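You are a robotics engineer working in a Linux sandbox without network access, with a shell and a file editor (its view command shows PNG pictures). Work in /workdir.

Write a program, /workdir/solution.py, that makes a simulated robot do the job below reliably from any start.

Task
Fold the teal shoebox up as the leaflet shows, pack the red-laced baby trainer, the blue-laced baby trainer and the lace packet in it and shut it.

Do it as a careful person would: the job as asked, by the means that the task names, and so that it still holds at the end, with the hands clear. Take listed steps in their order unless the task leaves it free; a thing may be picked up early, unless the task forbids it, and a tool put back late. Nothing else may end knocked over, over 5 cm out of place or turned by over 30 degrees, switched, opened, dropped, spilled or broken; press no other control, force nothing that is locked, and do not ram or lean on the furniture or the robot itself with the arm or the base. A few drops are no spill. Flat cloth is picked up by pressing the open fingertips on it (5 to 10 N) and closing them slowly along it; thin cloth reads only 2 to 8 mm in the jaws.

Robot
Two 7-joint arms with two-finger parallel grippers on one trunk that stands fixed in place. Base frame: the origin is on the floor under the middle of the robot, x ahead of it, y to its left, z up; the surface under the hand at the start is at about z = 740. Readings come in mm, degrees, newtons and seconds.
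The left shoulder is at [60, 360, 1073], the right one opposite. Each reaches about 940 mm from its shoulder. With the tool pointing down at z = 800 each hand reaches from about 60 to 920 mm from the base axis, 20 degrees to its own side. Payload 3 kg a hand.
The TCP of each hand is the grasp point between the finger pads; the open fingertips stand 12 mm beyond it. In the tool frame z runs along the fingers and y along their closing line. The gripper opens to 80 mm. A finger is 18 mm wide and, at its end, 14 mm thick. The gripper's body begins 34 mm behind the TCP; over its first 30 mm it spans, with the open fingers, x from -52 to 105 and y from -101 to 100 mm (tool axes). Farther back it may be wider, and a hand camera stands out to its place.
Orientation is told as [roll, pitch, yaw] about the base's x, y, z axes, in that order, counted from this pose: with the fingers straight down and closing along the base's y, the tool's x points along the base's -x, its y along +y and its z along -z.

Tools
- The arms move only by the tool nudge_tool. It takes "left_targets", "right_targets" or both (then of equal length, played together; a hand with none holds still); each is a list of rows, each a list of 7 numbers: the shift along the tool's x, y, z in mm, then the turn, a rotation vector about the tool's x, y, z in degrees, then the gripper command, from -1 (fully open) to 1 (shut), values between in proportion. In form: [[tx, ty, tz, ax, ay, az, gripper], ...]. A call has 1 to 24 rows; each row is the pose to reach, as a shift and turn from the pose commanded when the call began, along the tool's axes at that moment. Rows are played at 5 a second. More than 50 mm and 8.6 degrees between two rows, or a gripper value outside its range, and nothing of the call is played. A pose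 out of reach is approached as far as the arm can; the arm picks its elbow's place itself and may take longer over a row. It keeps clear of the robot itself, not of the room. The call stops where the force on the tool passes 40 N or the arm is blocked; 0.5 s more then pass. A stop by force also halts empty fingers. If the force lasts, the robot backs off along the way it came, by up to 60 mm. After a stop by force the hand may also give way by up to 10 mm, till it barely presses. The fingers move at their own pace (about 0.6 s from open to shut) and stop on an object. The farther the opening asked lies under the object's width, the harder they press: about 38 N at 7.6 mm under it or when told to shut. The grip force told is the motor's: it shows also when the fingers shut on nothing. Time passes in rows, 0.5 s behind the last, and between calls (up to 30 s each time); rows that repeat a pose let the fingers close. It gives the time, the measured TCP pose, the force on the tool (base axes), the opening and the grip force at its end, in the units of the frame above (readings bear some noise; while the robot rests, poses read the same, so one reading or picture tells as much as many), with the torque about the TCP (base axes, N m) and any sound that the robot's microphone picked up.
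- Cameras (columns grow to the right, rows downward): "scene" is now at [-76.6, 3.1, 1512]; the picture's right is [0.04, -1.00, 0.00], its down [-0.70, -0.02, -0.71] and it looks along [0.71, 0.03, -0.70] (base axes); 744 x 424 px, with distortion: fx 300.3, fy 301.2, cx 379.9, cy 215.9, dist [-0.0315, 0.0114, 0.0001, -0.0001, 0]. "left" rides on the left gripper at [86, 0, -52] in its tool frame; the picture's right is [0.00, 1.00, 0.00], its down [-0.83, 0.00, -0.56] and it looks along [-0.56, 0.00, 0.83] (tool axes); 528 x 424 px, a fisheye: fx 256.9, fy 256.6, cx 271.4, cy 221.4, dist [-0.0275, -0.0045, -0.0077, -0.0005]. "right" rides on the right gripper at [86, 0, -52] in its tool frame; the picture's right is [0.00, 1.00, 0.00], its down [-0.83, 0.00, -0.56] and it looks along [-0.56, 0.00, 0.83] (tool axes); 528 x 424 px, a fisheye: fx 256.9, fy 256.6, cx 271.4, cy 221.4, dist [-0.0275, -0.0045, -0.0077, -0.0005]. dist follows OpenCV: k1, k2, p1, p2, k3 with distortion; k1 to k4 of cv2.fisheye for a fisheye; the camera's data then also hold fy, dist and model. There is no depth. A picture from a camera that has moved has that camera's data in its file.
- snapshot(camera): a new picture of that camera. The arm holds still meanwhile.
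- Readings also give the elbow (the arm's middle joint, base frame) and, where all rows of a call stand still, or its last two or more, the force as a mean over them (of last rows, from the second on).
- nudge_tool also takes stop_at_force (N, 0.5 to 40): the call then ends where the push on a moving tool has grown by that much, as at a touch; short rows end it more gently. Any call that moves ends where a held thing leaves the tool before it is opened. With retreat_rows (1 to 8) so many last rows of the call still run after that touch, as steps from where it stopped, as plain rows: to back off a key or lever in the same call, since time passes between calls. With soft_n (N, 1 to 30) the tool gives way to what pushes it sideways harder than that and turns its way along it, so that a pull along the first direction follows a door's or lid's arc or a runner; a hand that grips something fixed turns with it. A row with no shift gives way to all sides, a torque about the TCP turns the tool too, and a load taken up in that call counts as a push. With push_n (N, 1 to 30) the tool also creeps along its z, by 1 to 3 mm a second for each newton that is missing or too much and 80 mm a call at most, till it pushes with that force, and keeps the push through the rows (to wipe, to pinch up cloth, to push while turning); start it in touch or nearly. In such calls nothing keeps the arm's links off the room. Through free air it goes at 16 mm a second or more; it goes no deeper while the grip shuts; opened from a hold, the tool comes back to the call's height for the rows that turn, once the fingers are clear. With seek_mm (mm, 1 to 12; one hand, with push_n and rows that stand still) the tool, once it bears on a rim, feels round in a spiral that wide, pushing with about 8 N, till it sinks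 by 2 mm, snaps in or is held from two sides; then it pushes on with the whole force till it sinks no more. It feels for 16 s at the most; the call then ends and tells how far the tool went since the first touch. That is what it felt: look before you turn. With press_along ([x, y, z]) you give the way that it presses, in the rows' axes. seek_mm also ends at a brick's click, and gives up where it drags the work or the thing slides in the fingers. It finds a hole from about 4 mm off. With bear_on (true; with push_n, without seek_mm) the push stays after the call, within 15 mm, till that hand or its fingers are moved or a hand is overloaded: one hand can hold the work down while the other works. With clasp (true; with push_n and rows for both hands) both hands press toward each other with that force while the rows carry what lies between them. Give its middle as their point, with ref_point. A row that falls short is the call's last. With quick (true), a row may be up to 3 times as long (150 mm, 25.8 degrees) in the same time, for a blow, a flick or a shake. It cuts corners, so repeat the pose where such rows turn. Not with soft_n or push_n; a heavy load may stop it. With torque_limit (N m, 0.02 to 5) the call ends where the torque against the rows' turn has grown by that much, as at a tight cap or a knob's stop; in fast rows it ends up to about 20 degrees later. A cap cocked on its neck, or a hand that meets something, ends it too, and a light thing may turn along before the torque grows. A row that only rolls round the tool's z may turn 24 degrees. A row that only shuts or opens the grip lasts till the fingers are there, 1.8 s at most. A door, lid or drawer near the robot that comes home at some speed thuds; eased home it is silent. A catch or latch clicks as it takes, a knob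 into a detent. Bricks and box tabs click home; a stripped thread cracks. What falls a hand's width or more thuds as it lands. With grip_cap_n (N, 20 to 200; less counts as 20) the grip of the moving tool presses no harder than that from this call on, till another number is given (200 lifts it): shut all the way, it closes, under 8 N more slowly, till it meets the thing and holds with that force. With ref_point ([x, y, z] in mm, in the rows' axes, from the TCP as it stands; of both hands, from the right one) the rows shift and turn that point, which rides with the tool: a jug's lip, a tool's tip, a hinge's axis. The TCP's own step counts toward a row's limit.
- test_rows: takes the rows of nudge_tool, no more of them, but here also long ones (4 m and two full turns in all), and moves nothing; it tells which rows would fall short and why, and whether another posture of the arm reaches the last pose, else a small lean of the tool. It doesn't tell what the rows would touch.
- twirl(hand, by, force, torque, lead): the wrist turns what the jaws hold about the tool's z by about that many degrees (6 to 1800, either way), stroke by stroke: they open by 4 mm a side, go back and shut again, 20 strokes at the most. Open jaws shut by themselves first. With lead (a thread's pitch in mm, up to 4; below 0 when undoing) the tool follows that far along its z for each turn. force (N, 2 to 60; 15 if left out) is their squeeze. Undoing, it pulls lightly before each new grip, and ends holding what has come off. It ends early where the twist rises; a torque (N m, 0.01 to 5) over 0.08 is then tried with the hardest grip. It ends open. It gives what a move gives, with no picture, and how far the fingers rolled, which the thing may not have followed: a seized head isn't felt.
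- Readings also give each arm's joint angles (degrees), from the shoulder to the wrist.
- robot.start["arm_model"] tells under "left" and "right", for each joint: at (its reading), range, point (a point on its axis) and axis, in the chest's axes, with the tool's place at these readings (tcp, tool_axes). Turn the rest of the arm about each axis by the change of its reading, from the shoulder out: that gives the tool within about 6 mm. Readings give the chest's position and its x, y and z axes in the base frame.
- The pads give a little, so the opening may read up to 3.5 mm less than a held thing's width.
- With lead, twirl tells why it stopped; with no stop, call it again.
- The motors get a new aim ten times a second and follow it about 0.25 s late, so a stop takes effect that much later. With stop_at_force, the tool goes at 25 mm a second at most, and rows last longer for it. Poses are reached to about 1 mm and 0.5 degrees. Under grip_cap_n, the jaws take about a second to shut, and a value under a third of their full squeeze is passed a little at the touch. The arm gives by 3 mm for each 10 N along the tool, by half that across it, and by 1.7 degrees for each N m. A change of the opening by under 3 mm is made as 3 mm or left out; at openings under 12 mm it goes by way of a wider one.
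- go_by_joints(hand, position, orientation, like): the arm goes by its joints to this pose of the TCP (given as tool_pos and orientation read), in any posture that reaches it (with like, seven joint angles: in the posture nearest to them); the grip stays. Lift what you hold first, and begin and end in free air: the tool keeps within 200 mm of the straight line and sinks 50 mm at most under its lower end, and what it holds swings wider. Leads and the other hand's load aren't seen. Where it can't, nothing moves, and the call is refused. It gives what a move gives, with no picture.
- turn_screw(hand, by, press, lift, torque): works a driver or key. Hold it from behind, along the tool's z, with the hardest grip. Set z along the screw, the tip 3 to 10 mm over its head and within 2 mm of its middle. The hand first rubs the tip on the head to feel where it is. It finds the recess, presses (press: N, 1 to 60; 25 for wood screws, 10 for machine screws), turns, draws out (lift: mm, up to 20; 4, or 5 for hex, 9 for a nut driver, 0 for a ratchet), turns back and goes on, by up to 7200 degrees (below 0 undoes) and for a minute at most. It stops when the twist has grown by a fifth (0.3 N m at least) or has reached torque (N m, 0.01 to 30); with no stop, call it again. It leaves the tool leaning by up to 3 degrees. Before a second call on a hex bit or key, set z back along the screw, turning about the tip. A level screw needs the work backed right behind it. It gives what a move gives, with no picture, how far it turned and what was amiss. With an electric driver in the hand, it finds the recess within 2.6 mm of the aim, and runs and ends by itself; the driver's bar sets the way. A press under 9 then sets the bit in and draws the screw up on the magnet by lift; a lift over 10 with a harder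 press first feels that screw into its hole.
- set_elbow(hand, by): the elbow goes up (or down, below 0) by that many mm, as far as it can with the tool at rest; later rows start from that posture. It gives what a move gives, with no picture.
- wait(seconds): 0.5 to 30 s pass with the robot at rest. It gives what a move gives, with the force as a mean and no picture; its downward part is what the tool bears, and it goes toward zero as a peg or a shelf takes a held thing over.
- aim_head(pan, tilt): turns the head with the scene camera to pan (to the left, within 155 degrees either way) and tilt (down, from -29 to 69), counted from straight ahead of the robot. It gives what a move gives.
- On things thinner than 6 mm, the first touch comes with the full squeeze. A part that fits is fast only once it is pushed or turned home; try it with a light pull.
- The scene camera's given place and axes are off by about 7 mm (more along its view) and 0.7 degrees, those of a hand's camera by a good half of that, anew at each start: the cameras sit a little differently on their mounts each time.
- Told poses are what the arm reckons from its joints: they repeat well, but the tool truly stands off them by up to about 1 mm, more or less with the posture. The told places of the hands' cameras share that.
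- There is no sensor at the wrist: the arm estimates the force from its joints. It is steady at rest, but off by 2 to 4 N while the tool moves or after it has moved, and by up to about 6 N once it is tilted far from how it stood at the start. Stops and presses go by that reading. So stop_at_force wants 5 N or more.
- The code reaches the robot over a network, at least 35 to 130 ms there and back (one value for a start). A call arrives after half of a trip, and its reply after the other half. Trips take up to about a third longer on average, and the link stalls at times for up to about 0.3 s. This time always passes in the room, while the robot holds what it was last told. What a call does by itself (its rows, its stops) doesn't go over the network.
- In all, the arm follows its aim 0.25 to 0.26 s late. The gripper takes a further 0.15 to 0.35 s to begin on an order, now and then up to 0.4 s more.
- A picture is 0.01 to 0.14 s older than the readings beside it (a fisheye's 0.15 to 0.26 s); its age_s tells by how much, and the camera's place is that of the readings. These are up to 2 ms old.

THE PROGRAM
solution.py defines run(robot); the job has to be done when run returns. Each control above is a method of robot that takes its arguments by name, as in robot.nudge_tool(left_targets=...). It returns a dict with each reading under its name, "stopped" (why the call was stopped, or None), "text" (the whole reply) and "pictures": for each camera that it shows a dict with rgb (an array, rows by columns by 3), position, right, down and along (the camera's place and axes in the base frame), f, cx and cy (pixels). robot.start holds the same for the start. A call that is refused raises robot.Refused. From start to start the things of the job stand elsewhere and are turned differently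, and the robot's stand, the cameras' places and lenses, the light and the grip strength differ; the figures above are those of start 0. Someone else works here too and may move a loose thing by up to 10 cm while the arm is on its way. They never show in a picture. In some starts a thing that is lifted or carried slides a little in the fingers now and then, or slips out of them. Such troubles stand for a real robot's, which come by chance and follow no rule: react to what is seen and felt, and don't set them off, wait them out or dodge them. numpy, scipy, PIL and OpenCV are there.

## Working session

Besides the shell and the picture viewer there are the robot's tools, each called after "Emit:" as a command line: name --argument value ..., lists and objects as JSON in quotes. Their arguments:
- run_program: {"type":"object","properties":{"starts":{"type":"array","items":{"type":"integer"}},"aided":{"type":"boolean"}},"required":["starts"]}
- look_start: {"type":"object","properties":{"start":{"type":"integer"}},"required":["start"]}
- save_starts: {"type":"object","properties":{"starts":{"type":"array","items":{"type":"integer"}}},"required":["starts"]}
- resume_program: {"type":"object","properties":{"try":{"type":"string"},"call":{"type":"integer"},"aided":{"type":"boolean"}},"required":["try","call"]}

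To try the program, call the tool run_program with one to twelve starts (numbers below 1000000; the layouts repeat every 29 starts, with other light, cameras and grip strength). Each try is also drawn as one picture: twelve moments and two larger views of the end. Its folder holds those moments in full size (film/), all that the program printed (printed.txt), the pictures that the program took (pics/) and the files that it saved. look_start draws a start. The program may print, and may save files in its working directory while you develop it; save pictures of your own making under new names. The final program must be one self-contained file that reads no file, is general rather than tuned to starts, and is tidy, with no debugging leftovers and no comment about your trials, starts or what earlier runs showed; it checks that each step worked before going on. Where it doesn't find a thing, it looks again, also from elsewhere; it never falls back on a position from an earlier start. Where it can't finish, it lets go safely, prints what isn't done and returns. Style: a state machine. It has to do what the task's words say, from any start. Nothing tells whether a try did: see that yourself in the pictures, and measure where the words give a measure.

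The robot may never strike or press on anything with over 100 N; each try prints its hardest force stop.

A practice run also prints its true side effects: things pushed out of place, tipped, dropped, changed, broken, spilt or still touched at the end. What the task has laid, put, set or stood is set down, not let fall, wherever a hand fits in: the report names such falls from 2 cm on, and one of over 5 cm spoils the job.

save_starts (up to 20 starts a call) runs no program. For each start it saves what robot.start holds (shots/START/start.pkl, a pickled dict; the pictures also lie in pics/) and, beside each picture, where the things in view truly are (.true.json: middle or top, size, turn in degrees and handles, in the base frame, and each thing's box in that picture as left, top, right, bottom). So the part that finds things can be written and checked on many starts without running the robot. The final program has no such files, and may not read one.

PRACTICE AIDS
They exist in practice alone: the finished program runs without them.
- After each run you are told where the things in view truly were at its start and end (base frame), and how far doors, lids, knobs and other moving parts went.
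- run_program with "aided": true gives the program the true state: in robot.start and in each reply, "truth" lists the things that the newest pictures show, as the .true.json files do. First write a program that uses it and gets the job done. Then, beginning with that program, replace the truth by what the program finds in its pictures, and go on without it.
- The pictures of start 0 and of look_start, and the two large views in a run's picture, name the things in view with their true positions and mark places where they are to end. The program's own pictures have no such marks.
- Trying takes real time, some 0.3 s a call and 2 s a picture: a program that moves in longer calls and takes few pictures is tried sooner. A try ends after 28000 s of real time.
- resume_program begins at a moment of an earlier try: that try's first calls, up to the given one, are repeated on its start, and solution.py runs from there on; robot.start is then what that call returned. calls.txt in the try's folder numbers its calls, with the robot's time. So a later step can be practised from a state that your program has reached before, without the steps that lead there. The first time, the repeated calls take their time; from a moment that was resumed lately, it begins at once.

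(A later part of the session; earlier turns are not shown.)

```bash
cd /workdir; ls; ls dev; cat dev/head.py dev/base.py dev/dbg.py
```

```text
dev
pics
runs
shots
solution.py
start0
__pycache__
base.py
boxm.py
cam.py
dbg.py
e1.py
head.py
kin.py
util.py
import sys; sys.path.insert(0,'/workdir/dev')
from boxm import xf, pt, tl, support
import numpy as np, cv2, pickle, json
from scipy.spatial.transform import Rotation as Rot, Slerp
R0 = np.diag([-1.0, 1.0, -1.0])
def rpy(r, p, y):
    return Rot.from_euler('xyz', [r, p, y], degrees=True).as_matrix() @ R0
def to_rpy(R):
    return Rot.from_matrix(R @ R0).as_euler('xyz', degrees=True)
def rot(axis, deg):
    a = np.array(axis, float); a /= np.linalg.norm(a)
    return Rot.from_rotvec(a * np.radians(deg)).as_matrix()
class Arms:
    def __init__(s, robot):
        s.r = robot; s.last = robot.start; s.cmd = {}; s.grip = {}
        for h in ('left', 'right'):
            s.sync(h); s.grip[h] = 1 - s.last[h + '_finger_gap'] / 40
    def pose(s, h):
        return np.array(s.last[h + '_tool_pos'], float), rpy(*s.last[h + '_orientation'])
    def sync(s, h):
        s.cmd[h] = s.pose(h)
    def rows(s, h, poses):
        p0, Rc = s.cmd[h]
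        return [[*map(float, Rc.T @ (p - p0)), *map(float, np.degrees(Rot.from_matrix(Rc.T @ R).as_rotvec())), float(np.clip(g, -1, 1))] for p, R, g in poses]
    def play(s, paths, **kw):
        n = max(len(v) for v in paths.values())
        paths = {h: list(v) + [v[-1]] * (n - len(v)) for h, v in paths.items()}
        for i in range(0, n, 24):
            args = {h + '_targets': s.rows(h, v[i:i + 24]) for h, v in paths.items()}
            s.last = s.r.nudge_tool(**args, **kw)
            for h, v in paths.items():
                p, R, g = v[i:i + 24][-1]
                s.cmd[h] = (np.array(p, float), R); s.grip[h] = g
            if s.last['stopped']:
                print('STOP', s.last['stopped'])
                s.sync('left'); s.sync('right')
                if 'stop_at_force' not in kw: raise RuntimeError('stop')
                break
            short = False
            for h in paths:
                e = np.linalg.norm(s.pose(h)[0] - s.cmd[h][0]); a = np.degrees(Rot.from_matrix(s.pose(h)[1].T @ s.cmd[h][1]).magnitude())
                extra = [l for l in s.last['text'].split('\n') if not l.startswith(('t:', 'left', 'right', 'chest', 'head', 'stops so'))]
                if extra: print('NOTE', extra)
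                if e > 12 or a > 6:
                    s.sync(h); print('SHORT', h, round(e, 1), round(a, 1), s.r.test_rows(**{h + '_targets': s.rows(h, paths[h][i:i + 24][-1:])})['text'][:300], s.last['left_joint angles'], s.last['right_joint angles']); short = True
            if short: break
        return s.last
    def line(s, h, way, step=40, turn=8):
        p0, Ra = s.cmd[h]; g0 = s.grip[h]; out = []
        for w in way:
            p = p0 if w[0] is None else np.array(w[0], float)
            R = Ra if len(w) < 2 or w[1] is None else w[1]
            g = g0 if len(w) < 3 or w[2] is None else w[2]
            st = step if len(w) < 4 else w[3]
            rv = Rot.from_matrix(Ra.T @ R).as_rotvec()
            n = max(1, int(np.ceil(np.linalg.norm(p - p0) / st)), int(np.ceil(np.degrees(np.linalg.norm(rv)) / turn)))
            for k in range(1, n + 1):
                out.append((p0 + (p - p0) * k / n, Ra @ Rot.from_rotvec(rv * k / n).as_matrix(), g))
            p0, Ra, g0 = p, R, g
        return out
    def go(s, left=None, right=None, step=40, turn=8, **kw):
        return s.play({h: s.line(h, w, step, turn) for h, w in (('left', left), ('right', right)) if w}, **kw)
    def show(s, tag=''):
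        L = s.last
        print(tag, 't', L['t'], *[f"| {h[0]} err{np.round(s.pose(h)[0]-s.cmd[h][0],1).tolist()} z{L[h+'_tool_pos'][2]} F{L[h+'_contact_force']}" for h in ('left', 'right')])
SHORTN = {'teal shoebox ':'', 'left':'L','right':'R','front':'F','back':'B',' wall':'w',' ear':'e','outer':'out','inner':'in',' ':''}
def short(n):
    for a,b in SHORTN.items(): n=n.replace(a,b)
    return n
def truth(r):
    return {t['name']: t for t in r.get('truth', [])}
def tell(robot, tag='', cams=('scene',)):
    T={}
    for c in cams: T.update(truth(robot.snapshot(camera=c)))
    b=T.get('teal shoebox')
    print('>>',tag, (b['centre'],b['yaw'],b['tilt']) if b else None, ' '.join(f"{short(n)}={t['now']:.0f}" for n,t in sorted(T.items()) if 'now' in t and abs(t['now'])>0.6))
    return T
class Frame:
    def __init__(s, c, yaw):
        s.o=np.array([c[0],c[1],746.]); s.R=rot([0,0,1],yaw)
    def __call__(s,u,v,w): return s.o+s.R@np.array([u,v,w],float)
    def inv(s,p): return s.R.T@(np.array(p)-s.o)
def tool(F, cam_dir, lean_dir=0, lean=0):
    """camera side points to cam_dir (deg in box frame), top leans by lean toward lean_dir"""
    R = rot([0,0,1], cam_dir) @ np.diag([1.,-1,-1])
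    return F.R @ rot([-np.sin(np.radians(lean_dir)), np.cos(np.radians(lean_dir)), 0], lean) @ R
def at(F, R, p, off):
    return F(*p) - R @ np.array(off,float)
def ang(robot, cam, *names):
    T=truth(robot.snapshot(camera=cam))
    return [T.get('teal shoebox '+n,{}).get('now') for n in names]
```

```bash
cd /workdir; cat dev/kin.py dev/boxm.py dev/cam.py dev/util.py; cat /tmp/a.py; cat dev/e1.py
```

```text
import numpy as np, pickle
from scipy.spatial.transform import Rotation as Rot
AM = pickle.load(open('/workdir/shots/0/start.pkl','rb'))['arm_model']
CH = np.array([0,0,1073.])
def fk(h, q):
    m=AM[h]; R=np.eye(3); t=np.zeros(3); pts=[]; axs=[]
    for i in range(7):
        p=np.array(m['point'][i]); a=np.array(m['axis'][i]); a=a/np.linalg.norm(a)
        pts.append(R@p+t+CH); axs.append(R@a)
        Q=Rot.from_rotvec(a*np.radians(q[i]-m['at'][i])).as_matrix()
        t=R@(p-Q@p)+t; R=R@Q
    return R@np.array(m['tcp'])+t+CH, R@np.array(m['tool_axes']).T, np.array(pts), np.array(axs)
def ik(h, q, p, R, it=30):
    q=np.array(q,float); lo,hi=np.array(AM[h]['range']).T
    for _ in range(it):
        t,Rt,P,Ax=fk(h,q)
        e=np.r_[(p-t)/300, Rot.from_matrix(R@Rt.T).as_rotvec()]
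        if np.linalg.norm(e)<1e-4: break
        J=np.vstack([np.cross(Ax,t-P).T/300,Ax.T])
        e*=min(1,0.3/np.linalg.norm(e))
        q=np.clip(q+np.degrees(J.T@np.linalg.solve(J@J.T+1e-4*np.eye(6),e)),lo,hi)
    return q, np.linalg.norm(p-fk(h,q)[0])
def hand_boxes(gap):
    g=gap/2; B=[]
    for s in (1,-1):
        B+= [('tip',(0,s*(g+6.2),3.5),(9,6.2,8.7),1),('fmid',(0,s*(g+14),-11),(10,6,6),1),('fbase',(0,s*(g+18),-25),(11,7.5,9),1)]
    B+=[('body',(0,0,-68),(20,100,34),10),('body',(0,0,-76),(31,40,24),10),('block',(-41,0,-61),(11,16,19),1),('cam',(92,0,-62),(16,15,16),6),('cam',(55,0,-80),(28,5,12),4),
        ('l7',(0,0,-130),(44,44,30),28),('l7',(0,-60,-133),(24,32,21),12),('l6',(0,0,-205),(46,46,52),42)]
    return B
def sd_box(P,c,hs,r):
    d=np.abs(P-np.array(c))-(np.array(hs)-r)
    return np.linalg.norm(np.maximum(d,0),axis=-1)+np.minimum(d.max(-1),0)-r
def box_pts(c,hs,r,step=5):
    g=[np.linspace(-x,x,max(2,int(2*x/step)+1)) for x in hs]
    P=np.stack(np.meshgrid(*g),-1).reshape(-1,3); P=P[(np.abs(np.abs(P)-hs)<1e-6).any(1)]
    core=np.clip(P,-(np.array(hs)-r),np.array(hs)-r); d=P-core
    return core+d/np.linalg.norm(d,axis=1)[:,None]*r+c
def capsules(h,q):
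    t,R,P,A=fk(h,q); W=P[5]; a5=A[4]*np.sign(A[4]@(W-P[3])); a6=A[5]
    T=t-R[:,2]*207
    return [('l6',W,T,46),('l6',W-a6*10,W+a6*10,48),('l5',W-a5*384,W-a5*200,56),('l5',W-a5*200+a6*SIDE[h]*.4,W+a6*SIDE[h],42),('l4',P[3]-A[3]*40,P[3]+A[3]*40,58)]
SIDE={'left':-80,'right':80}
def sd_cap(P,a,b,r):
    d=b-a; s=np.clip((P-a)@d/(d@d),0,1); return np.linalg.norm(P-a-s[:,None]*d,axis=1)-r
_c={}
def pair_dists(ql,qr,gl=0,gr=0,poses=None):
    S={}
    for h,q,g in (('left',ql,gl),('right',qr,gr)):
        t,R=fk(h,q)[:2] if poses is None else poses[h]
        if g not in _c: _c[g]=[(b,box_pts(np.array(b[1],float),b[2],b[3],8)) for b in hand_boxes(g)]
        S[h]=[(b[0],pts@R.T+t,0,(lambda X,b=b,R=R,t=t: sd_box((X-t)@R,*b[1:]))) for b,pts in _c[g]]
        S[h]+=[(n,np.linspace(a,b,20),r,(lambda X,a=a,b=b,r=r: sd_cap(X,a,b,r))) for n,a,b,r in capsules(h,q)]
    out={}
    for n1,p1,r1,f1 in S['left']:
        for n2,p2,r2,f2 in S['right']:
            d=(f1(p2).min()-r2) if (r2 or len(p2)<len(p1)) and not r1 else f2(p1).min()-r1
            k=(n1,n2); out[k]=min(out.get(k,1e9),d)
    return out
import numpy as np, cv2
from scipy.spatial.transform import Rotation as Rot
from kin import hand_boxes, sd_box, box_pts
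def mir(P): return [(-u,v) for u,v in P][::-1]
EAR=[(83,57.5),(136,57.5),(136,95),(112,109),(83,111)]
PANELS={'base':(None,None,None,[(-85.5,-56),(85.5,-56),(85.5,56),(-85.5,56)]),
 'front':('base',(0,-56),(-1,0),[(-83,-113),(-10,-113),(-7,-106),(0,-103),(7,-106),(10,-113),(83,-113),(83,-56),(-83,-56)]),
 'back':('base',(0,56),(1,0),[(-83,56),(83,56),(83,113),(-83,113)]),
 'lid':('back',(0,113),(1,0),[(-78.5,113),(78.5,113),(78.5,218),(73.5,222.5),(-73.5,222.5),(-78.5,218)]),
 'tuck':('lid',(0,222.5),(1,0),[(-73.5,222.5),(73.5,222.5),(73,255),(67,269),(54,275),(-54,275),(-67,269),(-73,255)])}
for n,s in (('R',1),('L',-1)):
    f=(lambda P:P) if s>0 else mir
    PANELS[n+'fe']=('front',(83*s,0),(0,-s),f([(u,-v) for u,v in EAR][::-1]))
    PANELS[n+'be']=('back',(83*s,0),(0,-s),f(EAR))
    PANELS[n+'out']=('base',(85.5*s,0),(0,-s),f([(85.5,-56),(142.5,-56),(142.5,56),(85.5,56)]))
    PANELS[n+'top']=(n+'out',(142.5*s,0),(0,-s),f([(142.5,-54),(147.7,-54),(147.7,54),(142.5,54)]))
    PANELS[n+'in']=(n+'top',(147.7*s,0),(0,-s),f([(147.7,-54),(204,-51),(204,51),(147.7,54)]))
    PANELS[n+'wing']=('lid',(78.5*s,0),(0,-s),f([(78.5,114),(88,116),(100,124),(112,137),(127,162),(127,200),(78.5,218)]))
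def xf(ang):
    T={'base':(np.eye(3),np.zeros(3))}
    for n,(par,o,a,_) in PANELS.items():
        if par is None: continue
        Q=Rot.from_rotvec(np.array([*a,0.])*np.radians(ang.get(n,0))).as_matrix(); o=np.array([*o,0.8])
        R,t=T[par]; T[n]=(R@Q,R@(o-Q@o)+t)
    return T
def pt(ang,n,u,v,w=0.8):
    R,t=xf(ang)[n]; return R@np.array([u,v,w])+t
SAMP={}
for n,(_,_,_,P) in PANELS.items():
    P=np.array(P,np.float32); lo,hi=P.min(0),P.max(0)
    G=[(u,v) for u in np.arange(lo[0],hi[0],4) for v in np.arange(lo[1],hi[1],4) if cv2.pointPolygonTest(P,(float(u),float(v)),False)>0]
    for a,b in zip(P,np.roll(P,-1,0)): G+=list(np.linspace(a,b,int(np.linalg.norm(b-a)/2)+2))
    SAMP[n]=np.c_[np.array(G),np.full(len(G),0.8)]
_hp={}
def clear(ang,p,R,gap=0,edge=None):
    """distances hand part -> panel, box frame"""
    T=xf(ang); out={}; B=hand_boxes(gap)
    for n,S in SAMP.items():
        X=(S@T[n][0].T+T[n][1]-p)@R
        for b in B:
            k=('finger' if b[0] in('tip','fmid','fbase') else b[0],n); out[k]=min(out.get(k,1e9),sd_box(X,*b[1:]).min()-0.8)
    if gap not in _hp: _hp[gap]=[(b[0],box_pts(np.array(b[1],float),b[2],b[3],6)) for b in B]
    for n,P in _hp[gap]:
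        X=P@R.T+p; d=X[:,2] if edge is None else np.maximum(X[:,2],edge[1]-X[:,:2]@np.array(edge[0]))
        k=('finger' if n in('tip','fmid','fbase') else n,'table'); out[k]=min(out.get(k,1e9),d.min())
    return out
def hh(a,b):
    out={}
    for x,y in ((a,b),(b,a)):
        B=hand_boxes(x[2])
        if y[2] not in _hp: _hp[y[2]]=[(q[0],box_pts(np.array(q[1],float),q[2],q[3],6)) for q in hand_boxes(y[2])]
        for n,P in _hp[y[2]]:
            X=(P@y[1].T+y[0]-x[0])@x[1]
            for q in B:
                d=sd_box(X,*q[1:]).min()-(20 if n in('body','l7','l6') and q[0] in('body','l7','l6') else 0)
                k=(q[0],n) if x is a else (n,q[0]); out[k]=min(out.get(k,1e9),d)
    return out
def top(o,n=4,lim=12): return ' '.join(f'{a}-{b}:{v:.0f}' for (a,b),v in sorted(o.items(),key=lambda x:x[1])[:n] if v<lim)
def rot(axis,deg):
    a=np.array(axis,float); return Rot.from_rotvec(a/np.linalg.norm(a)*np.radians(deg)).as_matrix()
def tl(cam_dir,lean_dir=0,lean=0):
    return rot([-np.sin(np.radians(lean_dir)),np.cos(np.radians(lean_dir)),0],lean)@rot([0,0,1],cam_dir)@np.diag([1.,-1,-1])
def support(R,n,gap=0):
    """tool-frame fingertip point farthest along n"""
    C=np.array([(x,y*(gap/2+12.4),z) for x in(-9,9) for y in(-1,1) for z in(12.2,)]); s=(C@R.T)@np.array(n,float)
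    return C[s>s.max()-0.3].mean(0)
def draw(ang,hands,view=(-60,30),size=520,scale=1.1,centre=(0,20,70)):
    az,el=np.radians(view); d=np.array([np.cos(az)*np.cos(el),np.sin(az)*np.cos(el),np.sin(el)])
    r=np.cross([0,0,1],d); r/=np.linalg.norm(r); up=np.cross(d,r); T=xf(ang); pts=[]; col=[]
    for n,S in SAMP.items():
        X=S@T[n][0].T+T[n][1]; sh=.55+.45*abs(T[n][0][:,2]@np.array([.3,.5,.8])); pts.append(X); col.append(np.tile(np.array([170,170,60])*sh,(len(X),1)))
    for (p,R,gap),c in zip(hands,([90,90,230],[230,140,90])):
        for b in hand_boxes(gap):
            X=box_pts(np.array(b[1],float),b[2],b[3],2.5); nn=(X-b[1])/np.array(b[2]); nn=nn**5; nn/=np.linalg.norm(nn,axis=1)[:,None]
            pts.append(X@R.T+p); col.append(np.array(c)*(.55+.45*np.abs(nn@R.T@np.array([.3,.5,.8])))[:,None])
    X=np.vstack(pts)-centre; C=np.vstack(col); im=np.full((size,size,3),255,np.uint8)
    for i in np.argsort(X@d): cv2.circle(im,(int(size/2+scale*X[i]@r),int(size/2-scale*X[i]@up)),3,C[i].tolist(),-1)
    return im
def project(pic, P):
    d = np.asarray(P, float) - np.asarray(pic['position'], float)
    x, y, z = d @ np.asarray(pic['right']), d @ np.asarray(pic['down']), d @ np.asarray(pic['along'])
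    k = pic['dist']
    if pic['model'] == 'fisheye':
        r = np.hypot(x, y) + 1e-9
        t = np.arctan2(r, z); t2 = t * t
        s = t * (1 + t2 * (k[0] + t2 * (k[1] + t2 * (k[2] + t2 * k[3])))) / r
        u, v = x * s, y * s
        bad = t > 1.25
    else:
        zz = np.maximum(z, 1e-6)
        a, b = x / zz, y / zz; r2 = a * a + b * b
        s = 1 + r2 * (k[0] + r2 * (k[1] + r2 * k[4]))
        u = a * s + 2 * k[2] * a * b + k[3] * (r2 + 2 * a * a)
        v = b * s + k[2] * (r2 + 2 * b * b) + 2 * k[3] * a * b
        bad = (z <= 0) | (r2 > 3)
    out = np.stack([pic['f'] * u + pic['cx'], pic['fy'] * v + pic['cy']], -1)
    out[bad] = -1e4
    return out
import numpy as np, cv2, json, pickle, glob, os
exec(open('/workdir/dev/cam.py').read())
def load(path):
    p = json.load(open(path.replace('.png', '.json')))
    p['rgb'] = cv2.imread(path)[:, :, ::-1].copy()
    for k in ('position','right','down','along','dist'): p[k]=np.array(p[k],float)
    return p
def ortho(pic, o, a, b, w, h, s):
    j, i = np.meshgrid(np.arange(w), np.arange(h))
    P = np.asarray(o,float) + ((j - w/2)/s)[..., None] * np.asarray(a,float) + ((i - h/2)/s)[..., None] * np.asarray(b,float)
    m = project(pic, P).astype(np.float32)
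    return cv2.remap(pic['rgb'], m[..., 0], m[..., 1], cv2.INTER_CUBIC)
def save(name, rgb): cv2.imwrite('/workdir/pics/' + name, np.ascontiguousarray(rgb[:, :, ::-1]))
import sys; sys.path.insert(0,'/workdir/dev')
from boxm import *
from kin import *
Q0={h:AM[h]['at'] for h in AM}
def arms(F,L,Rr,q):
    o,Rf=F
    for h,(p,R,g) in (('left',L),('right',Rr)):
        q[h],e=ik(h,q[h],o+Rf@p,Rf@R,80)
        if e>1: print('IK',h,e)
    d=pair_dists(q['left'],q['right'],L[2],Rr[2])
    return {k:v-(20 if k[0][0] in 'l' and k[1][0]=='l' or set(k)<= {'body','l7','l6','l5','l4'} else 0) for k,v in d.items()}
for edge in (390,445):
  F=(np.array([edge+75,10,746.]),rot([0,0,1],-90))
  for RL,RR,hu,pu in ((tl(135,135,22),tl(-45,-45,24),-5,25),(tl(120,130,22),tl(-60,-50,24),-5,25),(tl(150,150,22),tl(-30,-30,24),-5,25)):
    q=dict(Q0); print()
    pl=np.array([hu,45,1.6])-RL@support(RL,[0,0,-1])
    for a in (60,90,120,150,166):
        ang={'front':a}; n=xf(ang)['front'][0][:,2]
        pr=pt(ang,'front',pu,-102,0)-RR@support(RR,n)
        print(a,'L',top(clear(ang,pl,RL),3,20),'| R',top(clear(ang,pr,RR),3,20),'|',top(arms(F,(pl,RL,0),(pr,RR,0),q),2,40))
def run(robot):
    A = Arms(robot)
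    F=Frame([546,50],-76)
    p=A.cmd['left'][0]
    A.go(left=[(p+F.R@[0,15,12],),(p+F.R@[0,50,20],),(p+F.R@[-60,60,150],)],step=10)
    for k in range(3):
        tell(robot,'free',('right',)); robot.wait(seconds=20)
```

View /workdir/start0/pics/000_scene.png

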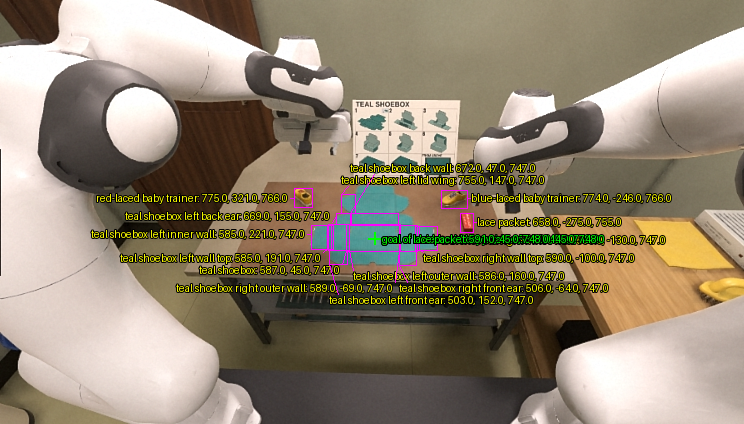

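```bash
cd /workdir; ls pics runs; ls runs/*014*; cat runs/014*/calls.txt | tail -30; cat shots/0/pics/000_scene.true.json | head -c 5000
```

```text
pics:
all_scene.png
z.png
z2.png

runs:
003_start0
004_start0
005_start0
006_start0
007_start0
008_start0
009_start17
010_start0
011_start0
012_start0
013_start0
014_start0
015_start0
calls.txt
film
film.png
pics
printed.txt
solution.py
74 130.8 s snapshot
75 134.4 s nudge_tool
76 134.5 s snapshot
77 134.5 s snapshot
78 135.3 s nudge_tool
79 139.1 s nudge_tool
80 139.2 s snapshot
81 143.2 s nudge_tool
82 143.2 s snapshot
83 143.3 s snapshot
84 144.3 s nudge_tool
85 146.3 s nudge_tool
86 146.4 s snapshot
87 151.2 s nudge_tool
88 151.2 s snapshot
89 151.3 s snapshot
90 152.3 s nudge_tool
91 155.6 s nudge_tool
92 155.7 s snapshot
93 160.7 s nudge_tool
94 160.8 s snapshot
95 160.8 s snapshot
96 161.8 s nudge_tool
97 165.1 s nudge_tool
98 165.2 s snapshot
99 170.5 s nudge_tool
100 170.6 s snapshot
101 170.7 s snapshot
102 201.3 s wait
103 201.4 s snapshot
{"time_s": 0.0, "things": [{"name": "teal shoebox", "centre": [587.0, 45.0, 747.0], "size": [171.0, 112.0, 2.0], "yaw": -89.0, "tilt": 0, "foot_top_z": [746.0, 748.0], "box": [346, 224, 400, 251]}, {"name": "red-laced baby trainer", "centre": [775.0, 321.0, 766.0], "size": [45.0, 105.0, 39.0], "yaw": -49.0, "tilt": 0, "foot_top_z": [746.0, 785.0], "box": [294, 188, 312, 207]}, {"name": "teal shoebox inside", "top": [591.0, 45.0, 748.0], "size": [132.0, 86.0], "yaw": -89.0}, {"name": "blue-laced baby trainer", "centre": [774.0, -246.0, 766.0], "size": [45.0, 105.0, 39.0], "yaw": 23.0, "tilt": 0, "foot_top_z": [746.0, 785.0], "box": [441, 190, 467, 208]}, {"name": "lace packet", "centre": [658.0, -275.0, 755.0], "size": [30.0, 75.0, 18.0], "yaw": 89.0, "tilt": 0, "foot_top_z": [746.0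, 764.0], "box": [460, 213, 473, 232]}, {"name": "teal shoebox right inner wall", "centre": [590.0, -130.0, 747.0], "handles": [[590.0, -151.0, 747.0]], "moves": "turns", "axis": [-1.0, -0.02, 0.0], "pivot": [590.0, -102.0, 747.0], "now": -0.0, "shut_open": [90.0, 0.0], "box": [417, 226, 437, 250]}, {"name": "teal shoebox left back ear", "centre": [669.0, 155.0, 747.0], "handles": [[664.0, 174.0, 747.0]], "moves": "turns", "axis": [1.0, 0.02, 0.0], "pivot": [671.0, 130.0, 747.0], "now": 0.0, "shut_open": [90.0, 0.0], "box": [336, 213, 351, 224]}, {"name": "teal shoebox left wall top", "centre": [585.0, 191.0, 747.0], "moves": "turns", "axis": [1.0, 0.02, 0.0], "pivot": [585.0, 188.0, 747.0], "now": -0.0, "shut_open": [90.0, 0.0], "box": [327, 225, 333, 249]}, {"name": "teal shoebox left inner wall", "centre": [585.0, 221.0, 747.0], "handles": [[584.0, 241.0, 747.0]], "moves": "turns", "axis": [1.0, 0.02, 0.0], "pivot": [585.0, 193.0, 747.0], "now": -0.0, "shut_open": [90.0, 0.0], "box": [311, 225, 331, 249]}, {"name": "teal shoebox left outer wall", "centre": [586.0, 160.0, 747.0], "moves": "turns", "axis": [1.0, 0.02, 0.0], "pivot": [586.0, 131.0, 747.0], "now": 0.0, "shut_open": [90.0, 0.0], "box": [328, 224, 349, 250]}, {"name": "teal shoebox right wall top", "centre": [590.0, -100.0, 747.0], "moves": "turns", "axis": [-1.0, -0.02, 0.0], "pivot": [590.0, -97.0, 747.0], "now": -0.0, "shut_open": [90.0, 0.0], "box": [415, 226, 419, 250]}, {"name": "teal shoebox right front ear", "centre": [506.0, -64.0, 747.0], "handles": [[510.0, -83.0, 747.0]], "moves": "turns", "axis": [-1.0, -0.02, 0.0], "pivot": [504.0, -39.0, 747.0], "now": -0.0, "shut_open": [90.0, 0.0], "box": [399, 251, 416, 265]}, {"name": "teal shoebox left lid wing", "centre": [755.0, 147.0, 747.0], "handles":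 [[767.0, 167.0, 747.0]], "moves": "turns", "axis": [1.0, 0.02, 0.0], "pivot": [753.0, 126.0, 747.0], "now": 0.0, "shut_open": [90.0, 0.0], "box": [341, 194, 355, 213]}, {"name": "teal shoebox right outer wall", "centre": [589.0, -69.0, 747.0], "moves": "turns", "axis": [-1.0, -0.02, 0.0], "pivot": [589.0, -40.0, 747.0], "now": 0.0, "shut_open": [90.0, 0.0], "box": [399, 225, 417, 251]}, {"name": "teal shoebox left front ear", "centre": [503.0, 152.0, 747.0], "handles": [[506.0, 172.0, 747.0]], "moves": "turns", "axis": [1.0, 0.02, 0.0], "pivot": [501.0, 127.0, 747.0], "now": -0.0, "shut_open": [90.0, 0.0], "box": [329, 250, 347, 264]}, {"name": "teal shoebox back wall", "centre": [672.0, 47.0, 747.0], "moves": "turns", "axis": [0.02, -1.0, 0.0], "pivot": [643.0, 46.0, 747.0], "now": -0.0, "shut_open": [90.0, 0.0], "box": [350, 213, 398, 225]}]}
```

```bash
cd /workdir; cat runs/014*/solution.py | sed -n '/^def run/,$p'; cat runs/014*/printed.txt | tail -50; ls runs/*/pics | head -80
```

```text
def run(robot):
    A = Arms(robot)
    def frame(c='right'):
        b=truth(robot.snapshot(camera=c))['teal shoebox']; print(b['centre'],b['yaw'],b['tilt']); return Frame(b['centre'],b['yaw'])
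    def P(R,p,n,g=1): return (F(*(np.array(p)-R@support(R,n))),F.R@R,g)
    F=frame('scene')
    A.go(left=[(A.cmd['left'][0]+[0,0,60],)],right=[(A.cmd['right'][0]+[-20,0,0],),(A.cmd['right'][0]+[-20,-30,80],)])
    RL=tl(150,135,22); RR=tl(-45,-30,22); dn=[0,0,-1]
    A.go(left=[P(RL,(-25,30,60),dn),P(RL,(-25,30,8),dn)]); A.go(left=[P(RL,(-25,30,-5),dn)],step=5)
    def W(a,r=46):
        return P(RR,pt({'front':a},'front',15,-56-r,0),xf({'front':a})['front'][0][:,2])
    rest=27
    for a in (60,75,90,105,120,135,150):
        r0=pt({'front':rest},'front',15,-113,0)
        A.go(right=[P(RR,(15,min(r0[1],-56)-15,max(4,r0[2]-20)),[0,1,0])])
        A.go(right=[P(RR,(15,min(r0[1],-56)-3,max(4,r0[2]-20)),[0,1,0])]+[W(x) for x in np.arange(max(rest+15,55),a+1,5)]+[W(a)],step=8)
        A.show(f"{a}: {ang(robot,'right','front wall')}")
        A.go(right=[W(x) for x in np.arange(a,max(a-75,45),-10)]+[P(RR,(15,-130,30),[0,1,0])],step=8)
        rest=ang(robot,'right','front wall')[0]; print('rest',rest); F=frame()
    robot.wait(seconds=30); print('later',ang(robot,'right','front wall'))
[539.0, 50.0, 747.0] -79.0 0
60: [63.4] t 117.0 | l err[-1.6, -0.1, 5.4] z762.2 F[-6.5, 3.4, 27.6] | r err[-0.6, 0.6, 0.7] z796.2 F[-1.4, -1.5, -3.3]
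rest 30.7
[539.0, 50.0, 747.0] -79.0 0
75: [75.4] t 123.3 | l err[-1.3, -0.2, 5.5] z762.3 F[-5.8, 3.0, 27.0] | r err[-0.6, 0.5, 0.5] z800.8 F[-2.3, -1.0, -2.9]
rest 36.5
[540.0, 50.0, 747.0] -79.0 0
90: [89.7] t 130.7 | l err[-1.0, -0.6, 5.5] z762.3 F[-4.9, 2.5, 26.6] | r err[-1.0, 0.4, 0.4] z802.5 F[-1.4, -1.4, -3.3]
rest 44.7
[540.0, 50.0, 747.0] -79.0 0
105: [98.7] t 139.1 | l err[1.3, 0.3, 5.5] z762.3 F[-0.4, 0.9, 23.3] | r err[-2.0, -0.4, 1.5] z802.2 F[-4.9, -4.4, -0.7]
rest 98.5
[543.0, 50.0, 747.0] -78.0 0
120: [114.5] t 146.3 | l err[3.0, 1.5, 5.5] z762.3 F[2.5, 4.3, 22.1] | r err[-1.2, -0.1, 0.5] z796.8 F[-0.5, -2.3, -0.1]
rest 114.5
[546.0, 51.0, 747.0] -76.0 0
135: [134.5] t 155.6 | l err[2.7, 1.4, 5.4] z762.2 F[3.1, 4.1, 21.4] | r err[-0.4, 0.5, 0.7] z789.8 F[-2.3, 0.8, -0.4]
rest 117.2
[546.0, 51.0, 747.0] -76.0 0
150: [146.2] t 165.1 | l err[2.7, 1.3, 5.4] z762.2 F[3.1, 3.8, 21.2] | r err[-1.5, -0.0, 2.4] z782.2 F[-7.5, -5.0, 3.3]
rest 118.1
[546.0, 50.0, 747.0] -76.0 0
later [118.1]
runs/003_start0/pics:
000_left.json
000_left.png
000_right.json
000_right.png
000_scene.json
000_scene.png
002_left.json
002_left.png
004_left.json
004_left.png
007_left.json
007_left.png
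009_left.json
009_left.png
011_left.json
011_left.png
014_left.json
014_left.png
016_left.json
016_left.png
018_left.json
018_left.png
020_left.json
020_left.png
023_scene.json
023_scene.png

runs/004_start0/pics:
000_left.json
000_left.png
000_right.json
000_right.png
000_scene.json
000_scene.png
002_left.json
002_left.png
005_left.json
005_left.png
007_left.json
007_left.png
010_left.json
010_left.png
012_left.json
012_left.png
020_scene.json
020_scene.png
025_scene.json
025_scene.png
029_scene.json
029_scene.png
033_scene.json
033_scene.png

runs/005_start0/pics:
000_left.json
000_left.png
000_right.json
000_right.png
000_scene.json
000_scene.png
013_left.json
013_left.png
015_left.json
015_left.png
016_right.json
016_right.png
018_left.json
018_left.png
019_right.json
019_right.png
022_left.json
022_left.png
023_right.json
023_right.png
025_left.json
025_left.png
026_right.json
026_right.png
029_left.json
```

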